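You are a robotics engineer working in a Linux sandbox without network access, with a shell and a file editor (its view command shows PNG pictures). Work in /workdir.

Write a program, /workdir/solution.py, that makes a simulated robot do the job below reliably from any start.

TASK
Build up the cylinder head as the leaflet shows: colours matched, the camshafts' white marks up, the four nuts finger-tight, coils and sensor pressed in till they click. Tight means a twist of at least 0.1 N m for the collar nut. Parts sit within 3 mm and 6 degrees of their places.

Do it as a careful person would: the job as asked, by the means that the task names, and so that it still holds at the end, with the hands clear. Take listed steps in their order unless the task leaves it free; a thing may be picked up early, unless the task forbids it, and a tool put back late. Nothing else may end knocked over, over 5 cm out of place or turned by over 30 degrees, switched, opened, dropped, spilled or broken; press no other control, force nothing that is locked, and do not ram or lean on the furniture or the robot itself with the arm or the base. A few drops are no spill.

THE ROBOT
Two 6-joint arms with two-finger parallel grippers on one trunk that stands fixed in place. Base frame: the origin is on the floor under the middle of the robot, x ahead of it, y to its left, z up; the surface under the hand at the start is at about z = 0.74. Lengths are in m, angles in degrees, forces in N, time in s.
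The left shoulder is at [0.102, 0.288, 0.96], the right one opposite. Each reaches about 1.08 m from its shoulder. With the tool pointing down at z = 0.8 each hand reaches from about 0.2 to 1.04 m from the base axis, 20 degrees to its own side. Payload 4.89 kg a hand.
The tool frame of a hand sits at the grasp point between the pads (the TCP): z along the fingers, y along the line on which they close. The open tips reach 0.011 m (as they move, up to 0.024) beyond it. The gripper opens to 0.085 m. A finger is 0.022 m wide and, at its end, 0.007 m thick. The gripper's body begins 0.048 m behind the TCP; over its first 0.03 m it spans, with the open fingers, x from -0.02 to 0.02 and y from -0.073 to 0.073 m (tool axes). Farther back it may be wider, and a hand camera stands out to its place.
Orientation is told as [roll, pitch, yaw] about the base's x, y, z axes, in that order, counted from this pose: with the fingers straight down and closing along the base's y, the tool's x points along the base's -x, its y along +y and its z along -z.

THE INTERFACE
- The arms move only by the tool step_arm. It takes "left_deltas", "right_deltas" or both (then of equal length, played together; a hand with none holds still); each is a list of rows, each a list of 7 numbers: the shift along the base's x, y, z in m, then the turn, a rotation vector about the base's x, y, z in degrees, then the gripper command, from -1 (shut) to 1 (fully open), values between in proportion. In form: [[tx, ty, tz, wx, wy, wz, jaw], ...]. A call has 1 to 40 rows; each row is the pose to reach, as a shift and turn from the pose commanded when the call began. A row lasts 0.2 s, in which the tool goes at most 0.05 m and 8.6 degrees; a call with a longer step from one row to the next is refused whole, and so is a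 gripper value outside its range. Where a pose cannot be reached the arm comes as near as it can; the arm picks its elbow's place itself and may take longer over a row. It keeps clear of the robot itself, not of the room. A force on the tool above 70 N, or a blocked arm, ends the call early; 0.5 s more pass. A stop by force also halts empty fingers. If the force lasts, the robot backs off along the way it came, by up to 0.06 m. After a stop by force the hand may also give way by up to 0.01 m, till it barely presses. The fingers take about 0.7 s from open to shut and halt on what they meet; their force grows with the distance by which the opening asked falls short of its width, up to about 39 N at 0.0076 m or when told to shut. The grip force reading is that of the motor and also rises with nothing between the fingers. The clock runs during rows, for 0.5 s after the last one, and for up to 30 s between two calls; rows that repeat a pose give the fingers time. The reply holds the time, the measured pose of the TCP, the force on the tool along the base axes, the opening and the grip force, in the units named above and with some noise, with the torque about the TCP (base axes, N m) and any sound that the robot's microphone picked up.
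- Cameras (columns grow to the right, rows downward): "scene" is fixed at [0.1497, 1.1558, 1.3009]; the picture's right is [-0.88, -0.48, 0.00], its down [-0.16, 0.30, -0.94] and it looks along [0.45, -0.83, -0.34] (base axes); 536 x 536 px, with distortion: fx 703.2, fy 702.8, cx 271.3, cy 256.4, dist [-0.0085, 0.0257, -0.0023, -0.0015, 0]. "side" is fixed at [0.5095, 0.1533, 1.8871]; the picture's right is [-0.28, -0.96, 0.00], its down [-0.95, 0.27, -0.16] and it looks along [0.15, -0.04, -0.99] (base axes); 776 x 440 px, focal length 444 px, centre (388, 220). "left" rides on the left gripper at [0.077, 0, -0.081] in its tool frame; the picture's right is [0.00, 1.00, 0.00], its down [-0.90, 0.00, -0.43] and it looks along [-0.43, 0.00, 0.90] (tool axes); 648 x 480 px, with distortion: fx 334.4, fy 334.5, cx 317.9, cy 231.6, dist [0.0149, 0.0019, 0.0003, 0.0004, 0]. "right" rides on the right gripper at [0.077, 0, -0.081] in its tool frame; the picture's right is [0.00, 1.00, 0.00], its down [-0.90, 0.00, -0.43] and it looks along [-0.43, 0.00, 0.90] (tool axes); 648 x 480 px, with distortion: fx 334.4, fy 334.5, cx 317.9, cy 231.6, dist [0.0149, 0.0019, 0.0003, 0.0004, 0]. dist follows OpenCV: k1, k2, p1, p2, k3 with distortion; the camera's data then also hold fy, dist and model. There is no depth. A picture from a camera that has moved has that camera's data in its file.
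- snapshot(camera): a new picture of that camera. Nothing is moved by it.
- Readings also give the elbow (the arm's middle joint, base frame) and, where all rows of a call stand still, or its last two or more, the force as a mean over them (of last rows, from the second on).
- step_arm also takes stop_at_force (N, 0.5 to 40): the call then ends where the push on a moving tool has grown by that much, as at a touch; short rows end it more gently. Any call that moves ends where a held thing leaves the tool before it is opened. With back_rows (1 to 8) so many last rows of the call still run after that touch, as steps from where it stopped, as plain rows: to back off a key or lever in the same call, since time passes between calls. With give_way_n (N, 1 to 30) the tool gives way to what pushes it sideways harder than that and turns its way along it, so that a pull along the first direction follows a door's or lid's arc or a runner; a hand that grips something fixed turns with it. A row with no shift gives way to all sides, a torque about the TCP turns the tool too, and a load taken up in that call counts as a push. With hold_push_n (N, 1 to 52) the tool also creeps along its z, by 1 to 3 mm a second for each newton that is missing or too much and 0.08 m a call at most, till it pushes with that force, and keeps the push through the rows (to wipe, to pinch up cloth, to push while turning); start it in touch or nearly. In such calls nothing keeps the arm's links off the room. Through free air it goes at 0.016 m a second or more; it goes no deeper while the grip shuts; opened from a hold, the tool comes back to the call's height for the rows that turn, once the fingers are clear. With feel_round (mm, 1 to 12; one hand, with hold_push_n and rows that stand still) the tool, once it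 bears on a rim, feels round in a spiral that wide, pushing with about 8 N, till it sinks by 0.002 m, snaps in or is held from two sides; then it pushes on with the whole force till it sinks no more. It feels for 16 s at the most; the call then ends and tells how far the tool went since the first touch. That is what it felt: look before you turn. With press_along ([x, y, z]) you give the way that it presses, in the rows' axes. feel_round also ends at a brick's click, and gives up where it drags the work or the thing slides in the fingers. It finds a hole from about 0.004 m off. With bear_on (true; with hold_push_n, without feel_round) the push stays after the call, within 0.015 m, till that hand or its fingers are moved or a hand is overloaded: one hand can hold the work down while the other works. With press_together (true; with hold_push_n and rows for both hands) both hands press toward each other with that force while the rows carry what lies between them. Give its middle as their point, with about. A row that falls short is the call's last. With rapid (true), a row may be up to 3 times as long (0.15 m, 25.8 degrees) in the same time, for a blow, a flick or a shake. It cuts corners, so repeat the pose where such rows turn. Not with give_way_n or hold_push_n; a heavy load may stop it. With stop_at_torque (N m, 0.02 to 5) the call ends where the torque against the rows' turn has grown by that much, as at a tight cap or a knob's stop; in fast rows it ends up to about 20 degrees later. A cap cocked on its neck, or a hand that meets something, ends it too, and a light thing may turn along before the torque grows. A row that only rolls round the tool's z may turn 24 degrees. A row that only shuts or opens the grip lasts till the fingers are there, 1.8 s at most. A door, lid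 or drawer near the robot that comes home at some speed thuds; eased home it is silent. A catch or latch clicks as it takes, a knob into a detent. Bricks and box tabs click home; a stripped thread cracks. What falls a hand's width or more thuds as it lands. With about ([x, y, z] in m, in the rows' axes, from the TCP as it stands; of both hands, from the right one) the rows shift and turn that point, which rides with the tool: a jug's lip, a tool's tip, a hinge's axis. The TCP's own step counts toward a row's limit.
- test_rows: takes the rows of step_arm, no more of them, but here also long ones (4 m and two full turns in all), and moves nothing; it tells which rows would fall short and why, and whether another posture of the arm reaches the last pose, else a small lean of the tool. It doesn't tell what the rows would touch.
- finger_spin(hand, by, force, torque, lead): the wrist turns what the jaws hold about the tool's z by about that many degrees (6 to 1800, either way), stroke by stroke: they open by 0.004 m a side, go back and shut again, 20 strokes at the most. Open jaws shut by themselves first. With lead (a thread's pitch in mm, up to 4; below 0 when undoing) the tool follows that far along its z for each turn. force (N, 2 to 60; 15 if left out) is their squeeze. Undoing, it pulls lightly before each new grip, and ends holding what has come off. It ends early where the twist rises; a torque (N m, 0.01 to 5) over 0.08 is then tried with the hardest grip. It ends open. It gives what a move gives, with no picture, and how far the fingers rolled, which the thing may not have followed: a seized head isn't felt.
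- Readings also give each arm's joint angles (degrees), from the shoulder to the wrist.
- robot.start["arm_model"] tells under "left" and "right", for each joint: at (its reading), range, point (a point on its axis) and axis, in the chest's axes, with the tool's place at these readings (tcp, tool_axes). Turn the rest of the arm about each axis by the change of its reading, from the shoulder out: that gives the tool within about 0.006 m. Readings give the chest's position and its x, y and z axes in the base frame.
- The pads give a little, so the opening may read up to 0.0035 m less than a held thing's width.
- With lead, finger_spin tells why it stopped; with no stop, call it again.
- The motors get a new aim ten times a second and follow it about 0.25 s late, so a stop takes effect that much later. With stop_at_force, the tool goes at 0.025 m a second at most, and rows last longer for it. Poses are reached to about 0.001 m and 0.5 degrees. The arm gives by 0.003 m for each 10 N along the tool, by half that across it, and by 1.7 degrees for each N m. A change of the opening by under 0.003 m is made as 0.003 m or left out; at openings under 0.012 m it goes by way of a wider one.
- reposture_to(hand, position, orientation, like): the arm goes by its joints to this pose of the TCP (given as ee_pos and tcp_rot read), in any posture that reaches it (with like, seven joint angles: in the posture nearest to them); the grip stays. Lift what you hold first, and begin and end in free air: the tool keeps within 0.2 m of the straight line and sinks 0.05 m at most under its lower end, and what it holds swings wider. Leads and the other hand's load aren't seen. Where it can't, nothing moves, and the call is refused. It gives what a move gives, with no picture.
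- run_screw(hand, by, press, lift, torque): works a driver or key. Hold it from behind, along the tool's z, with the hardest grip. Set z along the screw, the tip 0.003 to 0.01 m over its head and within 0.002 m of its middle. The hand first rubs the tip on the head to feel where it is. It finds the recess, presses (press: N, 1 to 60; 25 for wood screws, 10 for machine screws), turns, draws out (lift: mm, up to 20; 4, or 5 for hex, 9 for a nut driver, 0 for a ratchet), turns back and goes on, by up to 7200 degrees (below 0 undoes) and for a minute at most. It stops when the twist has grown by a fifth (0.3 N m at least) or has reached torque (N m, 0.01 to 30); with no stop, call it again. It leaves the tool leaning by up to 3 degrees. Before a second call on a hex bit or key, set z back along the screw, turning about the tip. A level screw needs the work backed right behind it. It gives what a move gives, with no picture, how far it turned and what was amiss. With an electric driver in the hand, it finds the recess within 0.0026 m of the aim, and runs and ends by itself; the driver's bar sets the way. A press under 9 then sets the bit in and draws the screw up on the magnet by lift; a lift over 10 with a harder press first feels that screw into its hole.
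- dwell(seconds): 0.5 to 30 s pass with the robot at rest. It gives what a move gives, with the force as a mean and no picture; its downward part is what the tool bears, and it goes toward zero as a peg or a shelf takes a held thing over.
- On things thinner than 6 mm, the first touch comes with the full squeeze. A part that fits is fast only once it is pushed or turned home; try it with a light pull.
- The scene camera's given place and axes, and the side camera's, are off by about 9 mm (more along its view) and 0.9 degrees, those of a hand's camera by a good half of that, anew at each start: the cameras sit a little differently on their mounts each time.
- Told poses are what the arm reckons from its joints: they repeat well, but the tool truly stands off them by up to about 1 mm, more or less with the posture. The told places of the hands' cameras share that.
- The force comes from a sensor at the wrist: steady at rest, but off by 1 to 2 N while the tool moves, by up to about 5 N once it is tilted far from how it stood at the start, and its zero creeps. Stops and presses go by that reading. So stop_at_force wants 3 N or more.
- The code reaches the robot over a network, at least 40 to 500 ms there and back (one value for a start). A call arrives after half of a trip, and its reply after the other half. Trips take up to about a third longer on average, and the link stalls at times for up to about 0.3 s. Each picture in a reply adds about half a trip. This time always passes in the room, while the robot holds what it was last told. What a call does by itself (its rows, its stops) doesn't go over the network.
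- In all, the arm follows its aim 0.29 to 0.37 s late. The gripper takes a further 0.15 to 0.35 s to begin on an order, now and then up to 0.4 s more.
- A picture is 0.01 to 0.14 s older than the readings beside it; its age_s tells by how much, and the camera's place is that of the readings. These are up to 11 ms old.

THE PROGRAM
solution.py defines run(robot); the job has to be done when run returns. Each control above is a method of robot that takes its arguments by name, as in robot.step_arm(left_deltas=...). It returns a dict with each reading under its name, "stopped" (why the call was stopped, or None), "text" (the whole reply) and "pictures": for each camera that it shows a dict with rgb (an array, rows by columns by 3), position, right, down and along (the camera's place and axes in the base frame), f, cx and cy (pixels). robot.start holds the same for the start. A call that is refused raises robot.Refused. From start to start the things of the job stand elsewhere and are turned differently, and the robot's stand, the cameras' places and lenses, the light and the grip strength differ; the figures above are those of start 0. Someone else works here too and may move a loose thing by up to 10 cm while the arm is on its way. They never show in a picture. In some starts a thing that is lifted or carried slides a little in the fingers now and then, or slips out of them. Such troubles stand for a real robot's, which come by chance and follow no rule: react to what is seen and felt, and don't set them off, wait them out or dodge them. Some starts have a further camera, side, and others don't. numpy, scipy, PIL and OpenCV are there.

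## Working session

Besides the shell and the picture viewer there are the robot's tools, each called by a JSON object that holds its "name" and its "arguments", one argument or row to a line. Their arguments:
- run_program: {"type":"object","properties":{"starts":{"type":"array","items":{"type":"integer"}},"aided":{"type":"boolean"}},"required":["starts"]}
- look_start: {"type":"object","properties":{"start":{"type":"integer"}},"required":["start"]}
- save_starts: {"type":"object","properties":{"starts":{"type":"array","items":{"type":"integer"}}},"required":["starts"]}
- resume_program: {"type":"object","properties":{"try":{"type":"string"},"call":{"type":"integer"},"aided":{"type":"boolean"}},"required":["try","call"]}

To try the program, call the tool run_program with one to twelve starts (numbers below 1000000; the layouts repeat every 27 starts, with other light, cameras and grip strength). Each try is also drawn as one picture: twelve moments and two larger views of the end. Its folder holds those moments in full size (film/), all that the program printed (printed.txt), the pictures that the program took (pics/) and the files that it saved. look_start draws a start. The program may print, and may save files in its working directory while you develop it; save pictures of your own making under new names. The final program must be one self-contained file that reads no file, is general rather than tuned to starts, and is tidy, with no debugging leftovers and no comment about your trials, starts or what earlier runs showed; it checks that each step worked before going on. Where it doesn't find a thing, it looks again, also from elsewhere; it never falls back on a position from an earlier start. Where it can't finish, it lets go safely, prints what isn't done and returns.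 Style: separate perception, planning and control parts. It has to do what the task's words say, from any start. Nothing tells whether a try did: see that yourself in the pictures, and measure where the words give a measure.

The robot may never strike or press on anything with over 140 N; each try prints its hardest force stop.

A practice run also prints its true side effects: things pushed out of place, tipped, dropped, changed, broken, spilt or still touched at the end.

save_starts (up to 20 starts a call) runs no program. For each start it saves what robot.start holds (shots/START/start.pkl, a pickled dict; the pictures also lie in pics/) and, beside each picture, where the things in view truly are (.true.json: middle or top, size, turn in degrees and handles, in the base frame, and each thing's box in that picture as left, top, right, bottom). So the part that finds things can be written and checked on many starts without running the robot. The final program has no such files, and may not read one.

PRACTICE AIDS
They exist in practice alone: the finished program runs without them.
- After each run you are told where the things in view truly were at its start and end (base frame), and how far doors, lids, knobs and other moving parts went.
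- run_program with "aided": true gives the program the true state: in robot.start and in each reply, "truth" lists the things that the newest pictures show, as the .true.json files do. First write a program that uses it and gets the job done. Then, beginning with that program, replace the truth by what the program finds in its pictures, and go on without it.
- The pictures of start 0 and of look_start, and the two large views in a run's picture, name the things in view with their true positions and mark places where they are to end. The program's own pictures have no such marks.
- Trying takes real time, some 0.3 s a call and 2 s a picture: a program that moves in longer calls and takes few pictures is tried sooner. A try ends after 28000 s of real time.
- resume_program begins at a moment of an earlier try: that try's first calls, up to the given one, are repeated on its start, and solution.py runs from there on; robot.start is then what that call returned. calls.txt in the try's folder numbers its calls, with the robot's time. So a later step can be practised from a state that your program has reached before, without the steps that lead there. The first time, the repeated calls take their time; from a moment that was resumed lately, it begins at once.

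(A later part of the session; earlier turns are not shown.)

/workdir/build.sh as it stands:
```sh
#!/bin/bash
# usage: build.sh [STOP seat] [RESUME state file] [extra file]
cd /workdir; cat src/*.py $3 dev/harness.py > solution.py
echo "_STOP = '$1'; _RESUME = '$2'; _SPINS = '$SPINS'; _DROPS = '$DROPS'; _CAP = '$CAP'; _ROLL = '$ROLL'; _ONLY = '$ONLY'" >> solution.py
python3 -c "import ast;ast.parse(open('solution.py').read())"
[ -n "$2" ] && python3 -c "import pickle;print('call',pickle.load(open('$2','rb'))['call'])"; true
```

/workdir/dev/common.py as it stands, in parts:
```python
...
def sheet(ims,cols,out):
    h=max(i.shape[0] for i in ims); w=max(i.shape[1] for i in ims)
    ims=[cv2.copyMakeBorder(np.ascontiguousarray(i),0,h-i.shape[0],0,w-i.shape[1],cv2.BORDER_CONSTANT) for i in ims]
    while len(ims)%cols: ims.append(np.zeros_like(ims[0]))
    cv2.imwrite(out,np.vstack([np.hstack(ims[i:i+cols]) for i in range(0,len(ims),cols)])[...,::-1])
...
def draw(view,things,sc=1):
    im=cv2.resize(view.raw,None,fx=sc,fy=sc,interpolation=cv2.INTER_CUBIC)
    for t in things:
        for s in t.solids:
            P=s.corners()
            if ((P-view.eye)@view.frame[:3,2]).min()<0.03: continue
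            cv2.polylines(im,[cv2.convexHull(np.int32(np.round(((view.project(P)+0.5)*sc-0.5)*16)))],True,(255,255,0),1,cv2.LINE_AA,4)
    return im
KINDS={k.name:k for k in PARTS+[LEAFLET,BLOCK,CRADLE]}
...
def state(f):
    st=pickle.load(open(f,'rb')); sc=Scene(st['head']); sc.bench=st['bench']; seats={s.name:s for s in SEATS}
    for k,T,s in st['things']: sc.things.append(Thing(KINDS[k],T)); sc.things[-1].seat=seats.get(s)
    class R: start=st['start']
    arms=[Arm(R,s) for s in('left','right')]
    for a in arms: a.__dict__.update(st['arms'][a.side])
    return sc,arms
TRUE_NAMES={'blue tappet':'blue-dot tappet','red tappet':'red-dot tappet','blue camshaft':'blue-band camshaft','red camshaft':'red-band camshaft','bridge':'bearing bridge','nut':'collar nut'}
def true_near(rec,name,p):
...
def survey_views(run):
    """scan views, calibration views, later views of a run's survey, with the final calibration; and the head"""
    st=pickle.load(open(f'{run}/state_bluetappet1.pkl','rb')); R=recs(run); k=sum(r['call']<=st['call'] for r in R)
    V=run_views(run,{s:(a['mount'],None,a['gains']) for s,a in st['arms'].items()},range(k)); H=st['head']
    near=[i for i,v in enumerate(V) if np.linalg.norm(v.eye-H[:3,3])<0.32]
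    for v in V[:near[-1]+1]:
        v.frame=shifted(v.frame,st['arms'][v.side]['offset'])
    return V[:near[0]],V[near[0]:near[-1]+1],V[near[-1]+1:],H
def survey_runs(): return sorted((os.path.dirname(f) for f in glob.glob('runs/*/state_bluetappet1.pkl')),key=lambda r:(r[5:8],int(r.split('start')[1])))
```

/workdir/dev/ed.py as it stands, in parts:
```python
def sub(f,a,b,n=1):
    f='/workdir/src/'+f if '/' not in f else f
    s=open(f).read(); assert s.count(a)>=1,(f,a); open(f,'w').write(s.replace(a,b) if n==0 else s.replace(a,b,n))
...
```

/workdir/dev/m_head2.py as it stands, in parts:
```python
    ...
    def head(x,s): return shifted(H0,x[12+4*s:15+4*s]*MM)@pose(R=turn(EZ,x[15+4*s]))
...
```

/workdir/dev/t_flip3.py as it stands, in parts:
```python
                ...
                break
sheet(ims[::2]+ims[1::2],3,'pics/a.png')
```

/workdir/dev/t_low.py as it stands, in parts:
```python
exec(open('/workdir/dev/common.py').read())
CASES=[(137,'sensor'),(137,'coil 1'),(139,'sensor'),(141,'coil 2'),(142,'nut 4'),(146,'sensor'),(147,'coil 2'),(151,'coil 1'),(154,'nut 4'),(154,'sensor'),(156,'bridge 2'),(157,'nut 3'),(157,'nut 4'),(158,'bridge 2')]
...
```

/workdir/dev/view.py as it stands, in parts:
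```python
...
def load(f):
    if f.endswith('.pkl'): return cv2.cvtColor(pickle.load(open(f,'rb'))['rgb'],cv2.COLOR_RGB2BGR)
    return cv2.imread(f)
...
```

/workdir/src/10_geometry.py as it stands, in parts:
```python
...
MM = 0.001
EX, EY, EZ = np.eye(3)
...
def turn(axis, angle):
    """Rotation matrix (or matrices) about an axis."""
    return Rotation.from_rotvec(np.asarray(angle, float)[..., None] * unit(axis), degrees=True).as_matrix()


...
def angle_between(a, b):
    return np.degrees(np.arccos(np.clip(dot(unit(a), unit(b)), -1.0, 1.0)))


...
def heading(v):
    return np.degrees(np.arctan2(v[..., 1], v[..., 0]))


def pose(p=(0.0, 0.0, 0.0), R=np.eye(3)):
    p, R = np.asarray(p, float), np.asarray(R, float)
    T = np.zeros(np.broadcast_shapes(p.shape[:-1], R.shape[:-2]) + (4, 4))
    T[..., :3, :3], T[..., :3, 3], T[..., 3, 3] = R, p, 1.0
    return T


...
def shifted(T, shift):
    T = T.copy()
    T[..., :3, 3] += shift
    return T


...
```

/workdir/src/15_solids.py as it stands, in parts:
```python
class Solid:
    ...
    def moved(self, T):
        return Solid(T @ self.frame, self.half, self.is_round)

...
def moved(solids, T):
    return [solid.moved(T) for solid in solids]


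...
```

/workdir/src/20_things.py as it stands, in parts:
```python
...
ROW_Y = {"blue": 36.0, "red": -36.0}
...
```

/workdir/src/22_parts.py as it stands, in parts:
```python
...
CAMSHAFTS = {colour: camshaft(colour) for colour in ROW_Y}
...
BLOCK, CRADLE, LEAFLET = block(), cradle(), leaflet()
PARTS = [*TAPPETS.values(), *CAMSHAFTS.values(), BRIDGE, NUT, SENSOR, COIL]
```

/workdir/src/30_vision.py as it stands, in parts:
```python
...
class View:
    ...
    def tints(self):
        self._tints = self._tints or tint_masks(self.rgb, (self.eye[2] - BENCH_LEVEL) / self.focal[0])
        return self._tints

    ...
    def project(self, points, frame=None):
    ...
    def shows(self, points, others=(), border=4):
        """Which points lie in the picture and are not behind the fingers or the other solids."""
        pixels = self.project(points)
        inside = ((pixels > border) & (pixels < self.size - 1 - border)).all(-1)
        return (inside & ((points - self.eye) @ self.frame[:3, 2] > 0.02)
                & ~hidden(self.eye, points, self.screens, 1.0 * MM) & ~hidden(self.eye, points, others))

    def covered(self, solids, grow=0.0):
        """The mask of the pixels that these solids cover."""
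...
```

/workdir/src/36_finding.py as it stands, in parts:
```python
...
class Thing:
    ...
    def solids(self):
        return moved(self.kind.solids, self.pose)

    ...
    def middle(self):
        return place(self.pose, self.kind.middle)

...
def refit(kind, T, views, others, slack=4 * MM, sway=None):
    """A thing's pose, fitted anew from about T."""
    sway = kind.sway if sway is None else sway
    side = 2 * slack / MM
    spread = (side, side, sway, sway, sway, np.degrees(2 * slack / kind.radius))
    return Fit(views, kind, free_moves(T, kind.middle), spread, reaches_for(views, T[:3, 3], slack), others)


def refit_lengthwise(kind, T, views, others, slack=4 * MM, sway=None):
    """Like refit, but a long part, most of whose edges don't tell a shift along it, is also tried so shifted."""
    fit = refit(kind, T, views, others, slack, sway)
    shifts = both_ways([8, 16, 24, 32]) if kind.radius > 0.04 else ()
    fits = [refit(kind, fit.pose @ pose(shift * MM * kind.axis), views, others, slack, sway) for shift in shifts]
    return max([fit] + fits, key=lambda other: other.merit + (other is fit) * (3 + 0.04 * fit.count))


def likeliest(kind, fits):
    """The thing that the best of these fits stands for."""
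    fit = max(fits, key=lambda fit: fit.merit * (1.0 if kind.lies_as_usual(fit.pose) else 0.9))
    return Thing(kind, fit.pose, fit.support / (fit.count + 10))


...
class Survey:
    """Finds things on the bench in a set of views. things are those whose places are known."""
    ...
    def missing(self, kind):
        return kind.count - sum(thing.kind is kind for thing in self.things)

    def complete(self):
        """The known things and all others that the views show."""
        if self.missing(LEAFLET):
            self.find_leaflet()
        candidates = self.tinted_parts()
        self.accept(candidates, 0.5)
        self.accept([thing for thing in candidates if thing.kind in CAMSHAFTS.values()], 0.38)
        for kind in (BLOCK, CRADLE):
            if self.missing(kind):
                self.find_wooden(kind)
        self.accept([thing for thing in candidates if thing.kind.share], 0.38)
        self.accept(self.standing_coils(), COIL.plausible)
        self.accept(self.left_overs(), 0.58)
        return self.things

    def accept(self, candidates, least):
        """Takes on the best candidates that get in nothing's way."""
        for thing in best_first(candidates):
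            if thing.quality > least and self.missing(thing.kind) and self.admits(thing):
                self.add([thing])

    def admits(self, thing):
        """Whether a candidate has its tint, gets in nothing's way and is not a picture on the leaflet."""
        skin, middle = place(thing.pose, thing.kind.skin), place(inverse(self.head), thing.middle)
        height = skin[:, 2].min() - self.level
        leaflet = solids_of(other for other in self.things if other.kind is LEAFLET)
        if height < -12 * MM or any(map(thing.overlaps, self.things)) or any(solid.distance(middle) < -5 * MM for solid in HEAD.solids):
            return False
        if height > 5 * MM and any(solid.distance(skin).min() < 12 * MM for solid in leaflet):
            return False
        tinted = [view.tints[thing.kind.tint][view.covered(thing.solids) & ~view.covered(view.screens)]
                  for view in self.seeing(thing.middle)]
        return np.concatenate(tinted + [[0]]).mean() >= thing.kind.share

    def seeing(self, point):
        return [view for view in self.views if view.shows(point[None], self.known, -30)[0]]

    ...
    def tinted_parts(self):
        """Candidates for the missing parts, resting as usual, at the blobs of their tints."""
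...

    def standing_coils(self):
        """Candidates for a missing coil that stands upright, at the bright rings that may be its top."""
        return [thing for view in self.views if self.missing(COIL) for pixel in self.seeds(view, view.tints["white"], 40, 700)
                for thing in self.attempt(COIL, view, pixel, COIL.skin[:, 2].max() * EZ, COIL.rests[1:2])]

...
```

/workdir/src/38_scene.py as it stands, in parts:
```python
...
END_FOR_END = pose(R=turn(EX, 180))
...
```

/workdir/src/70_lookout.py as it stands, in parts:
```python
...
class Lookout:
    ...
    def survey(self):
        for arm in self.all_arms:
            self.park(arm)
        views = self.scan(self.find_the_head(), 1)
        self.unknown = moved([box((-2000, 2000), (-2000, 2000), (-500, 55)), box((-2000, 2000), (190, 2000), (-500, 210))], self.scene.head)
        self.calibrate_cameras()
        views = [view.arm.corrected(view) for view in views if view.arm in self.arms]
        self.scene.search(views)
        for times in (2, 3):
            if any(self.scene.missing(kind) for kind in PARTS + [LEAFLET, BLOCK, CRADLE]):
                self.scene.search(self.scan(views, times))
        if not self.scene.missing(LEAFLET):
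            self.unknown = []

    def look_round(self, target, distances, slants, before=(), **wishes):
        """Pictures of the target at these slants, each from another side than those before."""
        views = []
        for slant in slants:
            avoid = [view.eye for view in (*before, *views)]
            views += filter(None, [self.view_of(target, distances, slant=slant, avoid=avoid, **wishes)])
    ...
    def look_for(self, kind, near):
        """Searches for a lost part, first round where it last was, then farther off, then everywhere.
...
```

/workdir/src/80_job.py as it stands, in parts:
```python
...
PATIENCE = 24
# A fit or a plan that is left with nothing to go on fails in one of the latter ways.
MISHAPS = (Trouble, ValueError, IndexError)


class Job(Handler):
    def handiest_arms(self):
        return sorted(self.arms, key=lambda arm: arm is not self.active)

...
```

View /workdir/runs/026_start220/film.png

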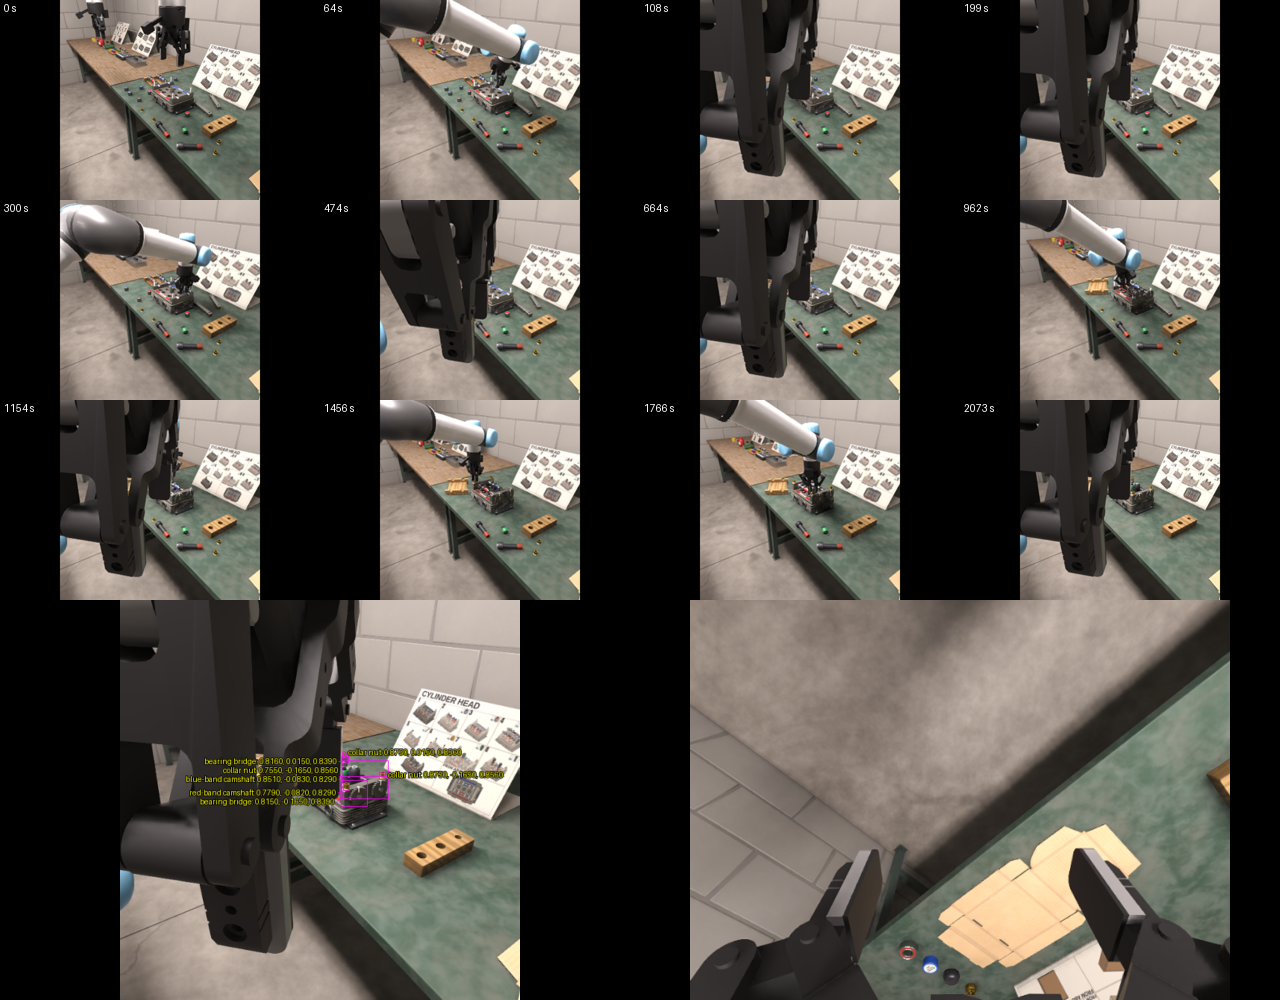

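```bash
cd /workdir && cat > /tmp/q.py <<'E'
exec(open('dev/common.py').read())
A,C,B,H=survey_views('runs/026_start220')
print(len(A),len(C),len(B))
sc,arms=state('runs/026_start220/state_bluetappet1.pkl')
blue=[t for t in sc.things if t.kind.name=='blue camshaft'][0]
k=KINDS['red camshaft']
T=shifted(blue.pose,[0.851-0.923,0.18-0.172,0])
V=[v for v in A+B if v.shows(T[None,:3,3],[],0)[0]]
print([v.index for v in V])
ims=[]
for v in V:
    c=v.project(T[None,:3,3])[0].astype(int)
    im=draw(v,[t for t in sc.things],1) if 0 else v.raw.copy()
    m=v.tints['red']
    im2=im.copy(); im2[m]=(0,255,255)
    P=cv2.copyMakeBorder(im2,150,150,150,150,cv2.BORDER_CONSTANT)[c[1]+30:c[1]+270,c[0]+30:c[0]+270].copy()
    cv2.putText(P,str(v.index),(3,15),0,0.5,(255,255,0)); ims.append(P)
sheet(ims,6,'pics/a.png')
for TT in (T,T@END_FOR_END):
    f=refit(k,TT,V,sc.solids(),6*MM); print(f.quality,f.count,f.merit,f.x)
s=Survey(A+B,H,[t for t in sc.things])
for t in s.tinted_parts(): print(t.kind.name,t.middle*1000,t.pose[:3,2],round(t.quality,2),s.admits(t))
s=Survey(A,H,[])
for t in s.tinted_parts():
    if 'cam' in t.kind.name: print('first',t.kind.name,t.middle*1000,t.pose[:3,2],round(t.quality,2),s.admits(t))
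print([(t.kind.name,np.round(t.middle*1000)) for t in sc.things])
E
python3 /tmp/q.py
```

```text
8 12 11
[0, 3, 5, 20, 22, 24, 26, 27, 28, 29]
0.6259875014137922 1417 532.7742895033437 [ 0.39 -1.06 -1.29  0.51 -0.13  0.01]
0.5414020728547039 1430 416.7049641822266 [ 0.37 -1.14 -1.01  0.57 -0.1  -0.02]
first red camshaft [842.21 182.   775.16] [-0.1  -1.    0.01] 0.33 True
first blue camshaft [1129.24 -257.38  784.03] [-0.2  -0.98  0.04] 0.21 True
first blue camshaft [922.06 174.77 774.53] [-0.1  -0.99  0.01] 0.75 True
first red camshaft [840.36 181.38 773.28] [-0.01 -1.    0.06] 0.37 True
first red camshaft [841.75 182.39 773.87] [-0.22 -0.98  0.02] 0.31 True
[('leaflet', array([1241., -161.,  872.])), ('blue tappet', array([1031.,  171.,  753.])), ('red tappet', array([759.,  87., 753.])), ('coil', array([ 652., -415.,  753.])), ('red tappet', array([921., -16., 754.])), ('nut', array([ 634., -173.,  748.])), ('coil', array([ 623., -266.,  754.])), ('red tappet', array([662.,  42., 753.])), ('blue camshaft', array([922., 175., 774.])), ('red tappet', array([ 796., -237.,  753.])), ('bridge', array([ 901., -234.,  750.])), ('blue tappet', array([651., 148., 753.])), ('blue tappet', array([749., 184., 753.])), ('blue tappet', array([658., 221., 753.])), ('nut', array([ 777., -460.,  748.])), ('nut', array([626., -62., 748.])), ('nut', array([ 719., -492.,  748.])), ('sensor', array([ 703., -325.,  753.])), ('bridge', array([1018., -218.,  749.])), ('block', array([ 855., -395.,  757.])), ('cradle', array([888., 184., 757.]))]
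```

View /workdir/pics/a.png

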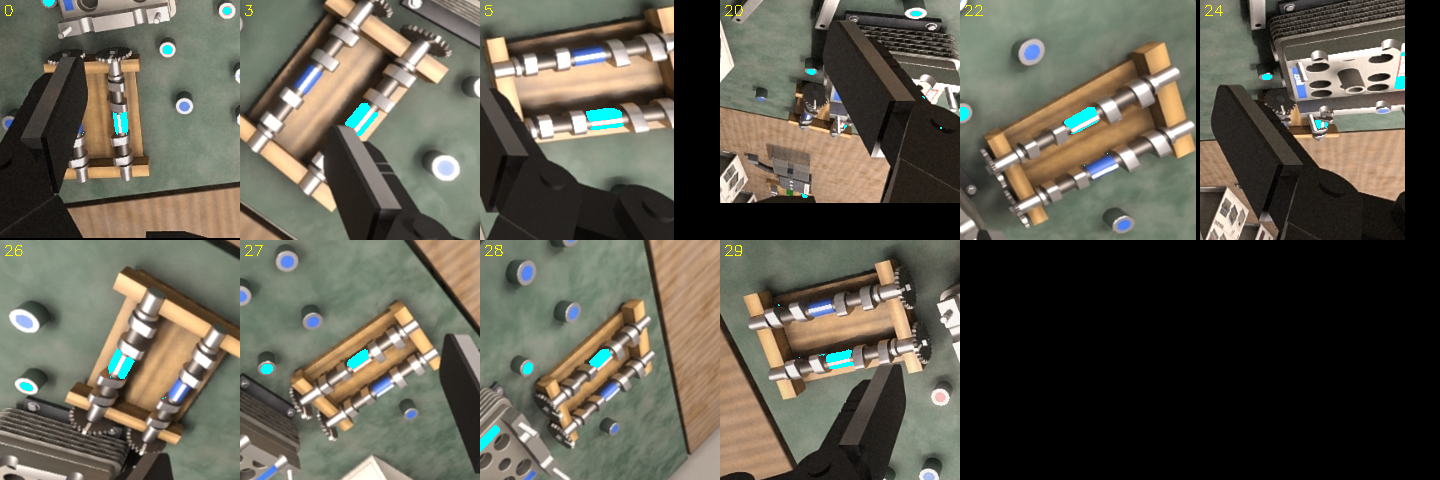

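```bash
cd /workdir && cat > /tmp/q.py <<'E'
exec(open('dev/common.py').read())
for run in survey_runs():
    if run[5:8]<'019': continue
    fs=sorted(glob.glob(run+'/state_*.pkl'),key=lambda f:pickle.load(open(f,'rb'))['call'])
    S=[pickle.load(open(f,'rb')) for f in fs]
    out=[]
    for k in('cradle','block'):
        P=[T for s in S for kk,T,_ in s['things'] if kk==k]
        if not P: out.append(k+' never'); continue
        d=np.linalg.norm(P[-1][:2,3]-P[0][:2,3])*1000; a=(heading(P[-1][:3,0])-heading(P[0][:3,0])+90)%180-90
        if d>8 or abs(a)>5: out.append(f'{k} {d:.0f}mm {a:.0f}deg')
    miss=[k.name for k in KINDS.values() if sum(kk==k.name for kk,_,_ in S[0]['things'])<k.count]
    if out or miss: print(run,out,'missing',miss)
print(len([r for r in survey_runs() if r[5:8]>='019']))
E
python3 /tmp/q.py; grep -n -i 'cradle' src/*.py | cut -c1-200
```

```text
runs/019_start100 ['cradle 43mm 20deg'] missing []
runs/019_start102 ['cradle 10mm 8deg'] missing []
runs/019_start103 [] missing ['blue tappet']
runs/019_start104 [] missing ['red tappet']
runs/021_start150 [] missing ['coil']
runs/023_start177 [] missing ['coil']
runs/025_start204 ['cradle 11mm -3deg'] missing ['coil']
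runs/026_start220 ['cradle 154mm -23deg'] missing ['red camshaft']
83
src/20_things.py:22:    """The two end walls of the head or of the cradle, with their slots for the camshafts."""
src/22_parts.py:124:def cradle():
src/22_parts.py:129:    return Kind("cradle", 1, solids + [box((-80, 80), (-60, 60), (0, 8))], outlines, "wood", (0, 0, 20), [resting(0)],
src/22_parts.py:147:BLOCK, CRADLE, LEAFLET = block(), cradle(), leaflet()
src/36_finding.py:101:        for kind in (BLOCK, CRADLE):
src/56_grasps.py:366:    """Poses in which a part may be put down in this rest, the handiest first. A level camshaft goes into the cradle."""
src/56_grasps.py:368:        return cradle_places(scene, thing, rest)
src/56_grasps.py:372:def cradle_places(scene, thing, rest):
src/56_grasps.py:373:    for cradle, y, yaw in product(scene.loose(CRADLE), ROW_Y.values(), (0, 180)):
src/56_grasps.py:374:        T = cradle.pose @ pose(y * MM * EY, turn(EZ, yaw)) @ rest
src/56_grasps.py:375:        if min(solid.distance(place(T, thing.kind.skin)).min() for solid in scene.solids(thing, cradle)) > 5 * MM:
src/70_lookout.py:141:            if any(self.scene.missing(kind) for kind in PARTS + [LEAFLET, BLOCK, CRADLE]):
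src/70_lookout.py:172:            for wooden in scene.loose(CRADLE) + scene.loose(BLOCK):
src/80_job.py:28:        for cradle in self.scene.loose(CRADLE):
src/80_job.py:29:            self.scene.refresh(cradle, views)
src/80_job.py:209:            for cradle in self.scene.loose(CRADLE):
src/80_job.py:210:                self.inspect(cradle)
```

```bash
cd /workdir && cat src/20_things.py && sed -n 1,150p src/22_parts.py | grep -n -A28 'def camshaft'
```

```text
# ======================================================================================
# THE THINGS: shapes in mm, each in a frame of its own
# ======================================================================================

# The head's frame lies in the middle of its deck, x towards the sprockets, y towards the inlet.
BENCH_LEVEL = 0.74
DECK_HEIGHT = 66.0
WALL_TOP, BOSS_TOP, STUD_TOP = 22.5, 28.0, 52.0
ROW_Y = {"blue": 36.0, "red": -36.0}
BORE_X = (-62.0, 62.0, -28.0, 28.0)
WELL_X = (-45.0, 45.0)
WALL_X = (-90.0, 90.0)
STUD_Y = (60.0, -60.0)
LABEL_Y = 62.0
THREAD_PITCH = 1.25 * MM
CUE = {"blue": BLUE, "red": RED}
# The part of the bench that is searched and worked in, as limits along the head's x and y.
ZONE = np.array([(-560.0, 560.0), (-340.0, 440.0)])


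def saddle_walls(foot, top, cue=ANY):
    """The two end walls of the head or of the cradle, with their slots for the camshafts."""
    solids, outlines = [], []
    for x in WALL_X:
        solids.append(box((x - 10, x + 10), (-73, 73), (foot, top - 9)))
        for y in ((-73.2, -45), (-27, 27), (45, 73.2)):
            solids.append(box((x - 10, x + 10), y, (top - 9, top)))
            outlines += rectangle((x - 9.9, x + 9.9), y, top, cue, 5.0)
    return solids, outlines


def head_model():
    solids, outlines = saddle_walls(0, WALL_TOP)
    solids += [box((-100, 100), (-73, 73), (-DECK_HEIGHT, -0.6)), box((-107, 107), (-82, 82), (-DECK_HEIGHT, -9)),
               box((-123, 123), (-62, 62), (-DECK_HEIGHT, 11 - DECK_HEIGHT)), rod(12.2, 0, BOSS_TOP)]
    solids += [bar((x, -89, -33), (x, 89, -33), 19) for x in WELL_X]
    solids += [rod(4, WALL_TOP, STUD_TOP, x, y) for x in WALL_X for y in STUD_Y]
    for colour, radius in (("blue", 14.45), ("red", 13.05)):
        middle = np.sign(ROW_Y[colour]) * LABEL_Y
        outlines += [Ring(radius, -0.5, DARK, x, ROW_Y[colour], 20) for x in BORE_X]
        outlines += rectangle((-69.85, 69.85), (middle - 5.93, middle + 5.93), 0.5, CUE[colour], 3.5)
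    outlines += [Ring(10.47, -0.5, DARK, x, count=20) for x in WELL_X]
    return Model(solids, outlines + [Ring(12.2, BOSS_TOP), Ring(8.05, BOSS_TOP - 0.2, DARK, count=16)])


HEAD = head_model()
DECK_SPOTS = np.array([(x, y, 0) for x in (-45, -8, 0, 8, 45) for y in (-50, -18, 18, 50)], float) * MM

FINGER_OPEN = 0.0853


def fingertip(opening):
    """How far the fingertips stand beyond the TCP at this opening."""
    return (np.sqrt(57.5 ** 2 - (opening / MM / 2 - 5.7) ** 2) - 33.0) * MM


def hand_solids(opening):
    """The hand in its tool frame: its fingertips, its linkages and its body."""
    half, tip = opening / MM / 2, fingertip(opening) / MM
    crank = np.arcsin(37 / 57.5) - np.arcsin((half - 5.7) / 57.5) - 0.117
    tips, links = [], []
    for side in (-1, 1):
        knuckle = (0, side * (30.6 + 31.7 * np.cos(crank)), -83.5 + 31.7 * np.sin(crank))
        tips += [box((-11, 11), (side * half, side * (half + 7)), (tip - 37.5, tip)),
                 box((-8.5, 8.5), (side * (half + 7), side * (half + 13.3)), (tip - 37.5, tip - 6))]
        links += [box((-14, 14), (side * (half + 1), side * (half + 20)), (tip - 50, tip - 37.5)),
                  bar((0, side * (half + 25), tip - 44), knuckle, 15, 8),
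                  bar((0, side * (half + 7.5), tip - 44), (0, side * 13, -77), 19, 6)]
    body = [box((-20, 20), (-26, 26), (-64, -48)), box((-20, 20), (-46, 46), (-102, -64)), rod(39, -200, -101),
            box((-57, -30), (-19, 19), (-122, -83)), bar((87, 0, -111), (76, 0, -87), 15, 16)]
    return tips, links, body


48:def camshaft(colour):
49-    solids = [rod(9.2, -15.2, 15.2), rod(8.3, -75, 75), rod(9.3, 79, 106.3), rod(9.3, -100.5, -79),
50-              rod(11.5, 75, 79), rod(11.5, -79, -75), rod(26.5, 106.3, 112.4)]
51-    outlines = [Flanks(9.2, -13, 13, CUE[colour]), Ring(9.3, -100.5, count=16)]
52-    outlines += [Ring(25, z, count=32) for z in (106.3, 112.4)]
53-    noses = []
54-    for way in (-1, 1):
55-        outlines += [Hoop(9.2, 15.2 * way, way, CUE[colour]), Hoop(11.5, 79 * way, way, count=16),
56-                     Flanks(9.3, 82 * way, 98 * way, step=3.0), Flanks(8.3, 37 * way, 53 * way, step=3.0)]
57-        for z in (28 * way, 62 * way):
58-            solids += [rod(12.5, z - 6, z + 6), rod(5.5, z - 6, z + 6, 10, 10 * way)]
59-            outlines += [Hoop(12.5, z + 6 * side, side, count=16) for side in (-1, 1)]
60-            noses += [Hoop(5.5, z + 6 * side, side, count=12, x=10, y=10 * way) for side in (-1, 1)]
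61-            noses += [Flanks(5.5, z - 4.5, z + 4.5, x=10, y=10 * way)]
62-    shaft = grid([0], [0], [*range(-96, -18, 8), *range(20, 100, 8)])
63-    kind = Kind(f"{colour} camshaft", 1, solids, outlines, colour, (0, 0, 0),
64-                [resting(32.3, 0), resting(18, 4.6), resting(43, 0)],
65-                [("grey", shaft, 1.0), ("grey", grid([0], [-20, -14, 14, 20], [109]), 0.3)], usual=3, sway=8.0, plausible=0.36)
66-    kind.marks = [Line((9.6, 2.6 * way, -14), (9.6, 2.6 * way, 14), -way * EY, CUE[colour], 1.5) for way in (-1, 1)]
67-    kind.marks += [Line((27.3, 2 * way, 106.3), (27.3, 2 * way, 112.4), way * EY, LIGHT, 1.0) for way in (-1, 1)]
68-    kind.noses = Model(solids, noses)
69-    return kind
70-
71-
72-def bridge():
73-    def edge(x, z, stretches):
74-        return [Line((x, a, z), (x, b, z), (x, 0, z - 10), step=5.0) for a, b in stretches]
75-
76-    top, feet = [(-68, 68)], [(-70, -48), (-24, 24), (48, 70)]
```

```bash
cd /workdir && cp -r src /tmp/src_bak_026 && sed -n 1,47p src/22_parts.py && sed -n 120,150p src/22_parts.py && sed -n 360,398p src/56_grasps.py && cat dev/ed.py
```

```text
class Kind(Model):
    """A sort of loose thing.

    It is noticed by a blob of its tint, which lies about its mark. rests are the poses in which it may
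    lie on a level top, the usual ones first, and spots tell which tints show where, to find its heading.
    A fit of its outlines is believed from the quality plausible on, if its tint fills at least this share of it.
    """

    def __init__(self, name, count, solids, outlines, tint, mark, rests, spots=(), usual=1, sway=0.5, axis=EZ,
                 plausible=0.45, share=0.0):
        super().__init__(solids, outlines)
        self.name, self.count, self.tint, self.mark = name, count, tint, np.array(mark) * MM
        self.rests, self.usual, self.sway, self.axis, self.plausible, self.share = rests, usual, sway, axis, plausible, share
        self.spots = [(tint, np.array(points, float) * MM, weight) for tint, points, weight in spots]
        self.skin = np.concatenate([solid.skin(8 * MM) for solid in solids])
        self.middle = (self.skin.min(0) + self.skin.max(0)) / 2
        self.radius = np.linalg.norm(self.skin - self.middle, axis=1).max()

    def mistakable(self, T):
        """The poses in which the part fills about the same room as at T."""
        turns = turn(EY, [90, 180, 270] if self.axis is EY else [180])
        return T @ pose(self.middle) @ pose(R=turns) @ pose(-self.middle)

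    def stays(self, T):
        """Whether the part stays as it is when it is let go at this pose on a level top."""
        return any(abs(angle_between(T[:3, 2], EZ) - angle_between(rest[:3, 2], EZ)) < 10 for rest in self.rests)

    def lies_as_usual(self, T):
        return any(abs(T[2, 2] - rest[2, 2]) < 0.3 for rest in self.rests[:self.usual])


def resting(height, pitch=90.0, axis=EY):
    """A pose on a level top, with the thing's z raised by pitch above the level and its x pointing up."""
    return pose(height * MM * EZ, turn(axis, pitch - 90))


def grid(xs, ys, zs):
    return np.stack(np.meshgrid(xs, ys, zs), -1).reshape(-1, 3)


def tappet(colour, radius, dot_radius):
    outlines = [Ring(radius - 0.3, 24), Ring(dot_radius, 24, CUE[colour], facing=1), Flanks(radius, 2, 22, step=3.0),
                Ring(radius - 0.3, 0, facing=-1, least=-0.55)]
    return Kind(f"{colour} tappet", 4, [rod(radius, 0, 24)], outlines, colour, (0, 0, 24),
                [resting(0), resting(radius, 0), resting(24, -90)])


    spots = [("wood", grid(range(-80, 81, 32), [-20, 20], [32]), 1.0), ("bench", around, 1.0)]
    return Kind("block", 1, [box((-88, 88), (-28, 28), (0, 32))], outlines, "wood", (0, 0, 32), [resting(0)], spots)


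def cradle():
    solids, outlines = saddle_walls(0, 32, WOOD)
    outlines += rectangle((-78, 78), (-60, 60), 8, WOOD, 5.0)[:2]
    inside = [*grid(WALL_X, [-64, -14, 0, 14, 64], [32]), *grid(range(-66, 67, 33), [-10, 10], [8])]
    around = [*grid(range(-50, 51, 25), [-76, 76], [8]), *grid([-122, 122], [-70, 0, 70], [32])]
    return Kind("cradle", 1, solids + [box((-80, 80), (-60, 60), (0, 8))], outlines, "wood", (0, 0, 20), [resting(0)],
                [("wood", inside, 1.0), ("bench", around, 1.0)])


def leaflet():
    lean = pose(R=turn(EX, 60))
    corners = place(lean, [(-215, 0, 0), (215, 0, 0), (215, 306, 0), (-215, 306, 0)])
    outlines = [Line(a, b, np.cross(b - a, lean[:3, 2]), LIGHT, 8.0) for a, b in zip(corners, np.roll(corners, -1, 0))]
    rim = [*grid(range(-200, 201, 40), [9], [0]), *grid([-206, 206], range(30, 300, 40), [0])]
    around = [*grid(range(-200, 201, 40), [-18], [0]), *grid([-230, 230], range(30, 300, 40), [0])]
    solids = moved([box((-215, 215), (0, 306), (-6, 0))], lean) + [box((-215, 215), (153, 300), (0, 262))]
    return Kind("leaflet", 1, solids, outlines, "white", (0, 0, 0), [resting(0)],
                [("white", place(lean, rim), 1.0), ("white", place(lean, around), -1.0)])


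TAPPETS = {"blue": tappet("blue", 14.0, 8.2), "red": tappet("red", 12.5, 7.3)}
CAMSHAFTS = {colour: camshaft(colour) for colour in ROW_Y}
BRIDGE, NUT, SENSOR, COIL = bridge(), nut(), sensor(), coil()
BLOCK, CRADLE, LEAFLET = block(), cradle(), leaflet()
PARTS = [*TAPPETS.values(), *CAMSHAFTS.values(), BRIDGE, NUT, SENSOR, COIL]


            if np.isfinite(costs.min()):
                return poses[np.argmin(costs)]
    return None


def stopovers(scene, arms, thing, rest, count=5):
    """Poses in which a part may be put down in this rest, the handiest first. A level camshaft goes into the cradle."""
    if thing.kind in CAMSHAFTS.values() and abs(rest[2, 2]) < 0.01:
        return cradle_places(scene, thing, rest)
    return bench_places(scene, arms, thing, rest, count)


def cradle_places(scene, thing, rest):
    for cradle, y, yaw in product(scene.loose(CRADLE), ROW_Y.values(), (0, 180)):
        T = cradle.pose @ pose(y * MM * EY, turn(EZ, yaw)) @ rest
        if min(solid.distance(place(T, thing.kind.skin)).min() for solid in scene.solids(thing, cradle)) > 5 * MM:
            yield T


def bench_places(scene, arms, thing, rest, count):
    kind, spots = thing.kind, scene.free_spots(0.035)
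    if not len(spots):
        return
    reach = np.array([np.linalg.norm((spots - arm.kinematics.shoulder)[:, :2], axis=1) for arm in arms])
    solids = scene.solids(thing)
    room = np.min([solid.distance(spots + 0.01 * EZ) for solid in solids], axis=0)
    carried = sum(np.linalg.norm(spots - point, axis=1) for point in (thing.middle, scene.head[:3, 3]))
    costs = (np.abs(reach.max(0) - 0.6) / 0.15 + carried / 0.4
             - np.minimum(room, 0.09) / 0.03 - np.minimum(scene.to_edge(spots), 0.1) / 0.04)
    for _ in range(count):
        spot = spots[np.argmin(costs)]
        costs[np.linalg.norm(spots - spot, axis=1) < 0.08] += 10
        for yaw in [0] if abs(rest[2, 2]) > 0.999 and kind is not BRIDGE else range(0, 360, 45):
            T = pose(spot, turn(EZ, yaw)) @ pose(-place(rest, kind.middle) * [1, 1, 0]) @ rest
            points = place(T, kind.skin)
            if min(solid.distance(points).min() for solid in solids) > 0.015 and scene.to_edge(points).min() > 0.02:
                yield T


def sub(f,a,b,n=1):
    f='/workdir/src/'+f if '/' not in f else f
    s=open(f).read(); assert s.count(a)>=1,(f,a); open(f,'w').write(s.replace(a,b) if n==0 else s.replace(a,b,n))
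def cut(f,start,end,new):
    f='/workdir/src/'+f if '/' not in f else f
    s=open(f).read(); i=s.index(start); j=s.index(end,i+1) if end else len(s); open(f,'w').write(s[:i]+new+s[j:])
```

```bash
cd /workdir && cat > /tmp/e.py <<'E'
exec(open('dev/ed.py').read())
sub('36_finding.py','''        self.accept([thing for thing in candidates if thing.kind.share], 0.38)
''','''        self.accept(self.cradled_shafts(), 0.36)
        self.accept([thing for thing in candidates if thing.kind.share], 0.38)
''')
sub('36_finding.py','''        tinted = [view.tints[thing.kind.tint][view.covered(thing.solids) & ~view.covered(view.screens)]
                  for view in self.seeing(thing.middle)]
        return np.concatenate(tinted + [[0]]).mean() >= thing.kind.share
''','''        return self.share_of(thing.kind.tint, thing.solids, thing.middle) >= thing.kind.share

    def share_of(self, tint, solids, middle):
        """How much of these solids has the tint, in the views that show their middle."""
        tinted = [view.tints[tint][view.covered(solids) & ~view.covered(view.screens)] for view in self.seeing(middle)]
        return np.concatenate(tinted + [[0]]).mean()
''')
sub('36_finding.py','''    def standing_coils(self):
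''','''    def cradled_shafts(self):
        """Candidates for a missing camshaft in those slots of the cradle that show the colour of its band."""
        cradles, candidates = [thing for thing in self.things if thing.kind is CRADLE], []
        for cradle, kind, y in product(cradles, filter(self.missing, CAMSHAFTS.values()), ROW_Y.values()):
            poses = cradle.pose @ pose(y * MM * EY, turn(EZ, [0, 180])) @ kind.rests[0]
            if self.share_of(kind.tint, moved(kind.solids[:1], poses[0]), poses[0, :3, 3]) > 0.15:
                candidates.append(likeliest(kind, [refit_lengthwise(kind, T, self.views, self.known) for T in poses]))
        return candidates

    def standing_coils(self):
''')
sub('70_lookout.py','''            self.unknown = []

''','''            self.unknown = []
        for kind in PARTS:
            with suppress(*MISHAPS):
                for _ in range(self.scene.missing(kind)):
                    self.look_for(kind, self.scene.head[:3, 3])

''')
E
python3 /tmp/e.py; grep -n 'class Trouble' -B3 -A10 src/*.py; cat dev/t_stand.py | head -40
```

```text
src/60_arm.py-2-# CONTROL: one arm with its gripper and camera
src/60_arm.py-3-# ======================================================================================
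src/60_arm.py-4-
src/60_arm.py:5:class Trouble(Exception):
src/60_arm.py-6-    """A step did not work as planned. The greater its weight, the less is to be hoped from trying again."""
src/60_arm.py-7-
src/60_arm.py-8-    def __init__(self, text, weight=1):
src/60_arm.py-9-        super().__init__(text)
src/60_arm.py-10-        self.weight = weight
src/60_arm.py-11-        log('TROUBLE', text)  #dev
src/60_arm.py-12-
src/60_arm.py-13-
src/60_arm.py-14-class Arm:
src/60_arm.py-15-    def __init__(self, robot, side):
exec(open('/workdir/dev/common.py').read())
def one(run):
    scan,cal,later,H=survey_views(run); sc,arms=state(run+'/state_bluetappet1.pkl'); o=[]
    things=[t for t in sc.things if t.kind is not COIL]+[t for t in sc.things if t.kind is COIL][:1]
    sv=Survey(scan,H,things); t=time.time(); C=best_first(sv.standing_coils())
    return run[5:],round(time.time()-t,1),[((c.middle*1000).round(),round(c.quality,2),sv.admits(c)) for c in C[:1]]
from multiprocessing import Pool
runs=sorted(r for r in glob.glob('runs/02[135]_*') if os.path.exists(r+'/state_bluetappet1.pkl'))
R=Pool(2).map(one,runs,1); print('time',max(r[1] for r in R))
for r in sorted([r for r in R if r[2]],key=lambda r:-r[2][0][1])[:7]: print(r)
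```

```bash
cd /workdir && cat > /tmp/e.py <<'E'
exec(open('dev/ed.py').read())
sub('70_lookout.py','''        for kind in PARTS:
            with suppress(*MISHAPS):
                for _ in range(self.scene.missing(kind)):
                    self.look_for(kind, self.scene.head[:3, 3])
''','''        for kind in filter(self.scene.missing, PARTS):
            with suppress(*MISHAPS):
                self.look_for(kind, self.scene.head[:3, 3])
''')
sub('80_job.py','''# A fit or a plan that is left with nothing to go on fails in one of the latter ways.
MISHAPS = (Trouble, ValueError, IndexError)
''','')
sub('60_arm.py','''

class Arm:''','''

# A fit or a plan that is left with nothing to go on fails in one of the latter ways.
MISHAPS = (Trouble, ValueError, IndexError)


class Arm:''')
E
python3 /tmp/e.py; cat > dev/t_cradled.py <<'E'
exec(open('/workdir/dev/common.py').read())
def one(run):
    try: scan,cal,later,H=survey_views(run)
    except Exception as e: return run[5:],'ERR'
    sc,arms=state(run+'/state_bluetappet1.pkl'); n=int(run.split('start')[1])%27
    things=[t for t in sc.things if t.kind not in CAMSHAFTS.values()]
    sv=Survey(scan,H,things); t=time.time(); C=sv.cradled_shafts(); o=[]
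    for c in C:
        old=[x for x in sc.things if x.kind is c.kind]
        o.append((c.kind.name[:3],round(c.quality,2),sv.admits(c),round(np.linalg.norm(old[0].middle-c.middle)*1000) if old else None, round(angle_between(old[0].pose[:3,2],c.pose[:3,2])) if old else None))
    return run[5:],round(time.time()-t,1),o
from multiprocessing import Pool
runs=sorted(r for r in glob.glob('runs/02[456]_*') if os.path.exists(r+'/state_bluetappet1.pkl'))
for r in Pool(2).map(one,runs,1): print(*r)
E
time python3 dev/t_cradled.py
```

```text
024_start161 3.2 [('blu', np.float64(0.69), np.True_, 0, 0), ('red', np.float64(0.64), np.True_, 0, 0)]
024_start189 2.8 [('blu', np.float64(0.66), np.True_, 0, 0), ('red', np.float64(0.64), np.True_, 0, 0)]
024_start190 0.2 []
024_start191 3.0 [('blu', np.float64(0.62), np.True_, 0, 0), ('red', np.float64(0.58), np.True_, 0, 0)]
024_start192 2.6 [('blu', np.float64(0.62), np.True_, 1, 0), ('red', np.float64(0.64), np.True_, 1, 2)]
024_start193 3.7 [('blu', np.float64(0.75), np.True_, 0, 0), ('red', np.float64(0.68), np.True_, 0, 0)]
024_start194 3.1 [('blu', np.float64(0.7), np.True_, 0, 0), ('red', np.float64(0.61), np.True_, 0, 0)]
024_start195 3.2 [('blu', np.float64(0.48), np.True_, 1, 0), ('red', np.float64(0.48), np.True_, 4, 1)]
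024_start196 3.2 [('blu', np.float64(0.7), np.True_, 0, 0), ('red', np.float64(0.71), np.True_, 0, 0)]
024_start197 1.7 [('red', np.float64(0.62), np.True_, 1, 1)]
024_start198 1.2 [('blu', np.float64(0.64), np.True_, 0, 0)]
024_start200 2.3 [('blu', np.float64(0.69), np.True_, 0, 0), ('red', np.float64(0.72), np.True_, 0, 0)]
025_start201 3.2 [('blu', np.float64(0.72), np.True_, 0, 0), ('red', np.float64(0.64), np.True_, 1, 0)]
025_start202 1.3 [('red', np.float64(0.59), np.True_, 1, 0)]
025_start203 1.5 [('red', np.float64(0.66), np.True_, 0, 0)]
025_start204 1.7 [('blu', np.float64(0.65), np.True_, 12, 180)]
025_start205 1.3 [('blu', np.float64(0.76), np.True_, 0, 0)]
025_start206 2.5 [('blu', np.float64(0.75), np.True_, 0, 0), ('red', np.float64(0.66), np.True_, 0, 0)]
025_start207 2.7 [('blu', np.float64(0.65), np.True_, 0, 0), ('red', np.float64(0.64), np.True_, 1, 1)]
025_start208 3.3 [('blu', np.float64(0.66), np.True_, 0, 0), ('red', np.float64(0.63), np.True_, 0, 0)]
025_start209 3.3 [('blu', np.float64(0.58), np.True_, 0, 0), ('red', np.float64(0.6), np.True_, 0, 0)]
025_start210 3.7 [('blu', np.float64(0.57), np.True_, 1, 1), ('red', np.float64(0.52), np.True_, 2, 1)]
025_start211 1.3 [('red', np.float64(0.63), np.True_, 0, 0)]
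025_start212 3.4 [('blu', np.float64(0.68), np.True_, 0, 0), ('red', np.float64(0.67), np.True_, 18, 177)]
026_start161 2.9 [('blu', np.float64(0.61), np.True_, 1, 0), ('red', np.float64(0.57), np.True_, 0, 0)]
026_start204 1.7 [('blu', np.float64(0.62), np.True_, 0, 0)]
026_start213 1.4 [('red', np.float64(0.64), np.True_, 0, 0)]
026_start214 0.1 []
026_start215 2.9 [('blu', np.float64(0.62), np.True_, 0, 0), ('red', np.float64(0.58), np.True_, 0, 0)]
026_start216 2.9 [('blu', np.float64(0.62), np.True_, 0, 0), ('red', np.float64(0.57), np.True_, 0, 0)]
026_start217 0.2 []
026_start218 3.3 [('blu', np.float64(0.61), np.True_, 0, 0), ('red', np.float64(0.6), np.True_, 0, 0)]
026_start219 3.3 [('blu', np.float64(0.64), np.True_, 0, 0), ('red', np.float64(0.69), np.True_, 0, 0)]
026_start220 3.9 [('blu', np.float64(0.75), np.True_, 0, 0), ('red', np.float64(0.66), np.True_, None, None)]
026_start221 3.5 [('blu', np.float64(0.64), np.True_, 0, 0), ('red', np.float64(0.56), np.True_, 1, 1)]
026_start222 2.9 [('blu', np.float64(0.67), np.True_, 0, 0), ('red', np.float64(0.66), np.True_, 0, 0)]
real	0m53.105s
user	1m39.747s
sys	0m1.479s
```

```bash
cd /workdir && CAP=4200 ./build.sh && cat > dev/moved.py <<'E'
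exec(open('/workdir/dev/common.py').read())
for run in survey_runs():
    if run[5:8] not in sys.argv[1:]: continue
    S=sorted((pickle.load(open(f,'rb')) for f in glob.glob(run+'/state_*.pkl')),key=lambda s:s['call']); out=[]
    for k in('cradle','block'):
        P=[T for s in S for kk,T,_ in s['things'] if kk==k]
        if not P: out.append(k+' never'); continue
        d=np.linalg.norm(P[-1][:2,3]-P[0][:2,3])*1000; a=(heading(P[-1][:3,0])-heading(P[0][:3,0])+90)%180-90
        if d>8 or abs(a)>5: out.append(f'{k} {d:.0f}mm {a:.0f}deg')
    miss=[k.name for k in KINDS.values() if sum(kk==k.name for kk,_,_ in S[0]['things'])<k.count]
    if out or miss: print(run,out,'missing',miss)
E
```

```text
(no output)
```

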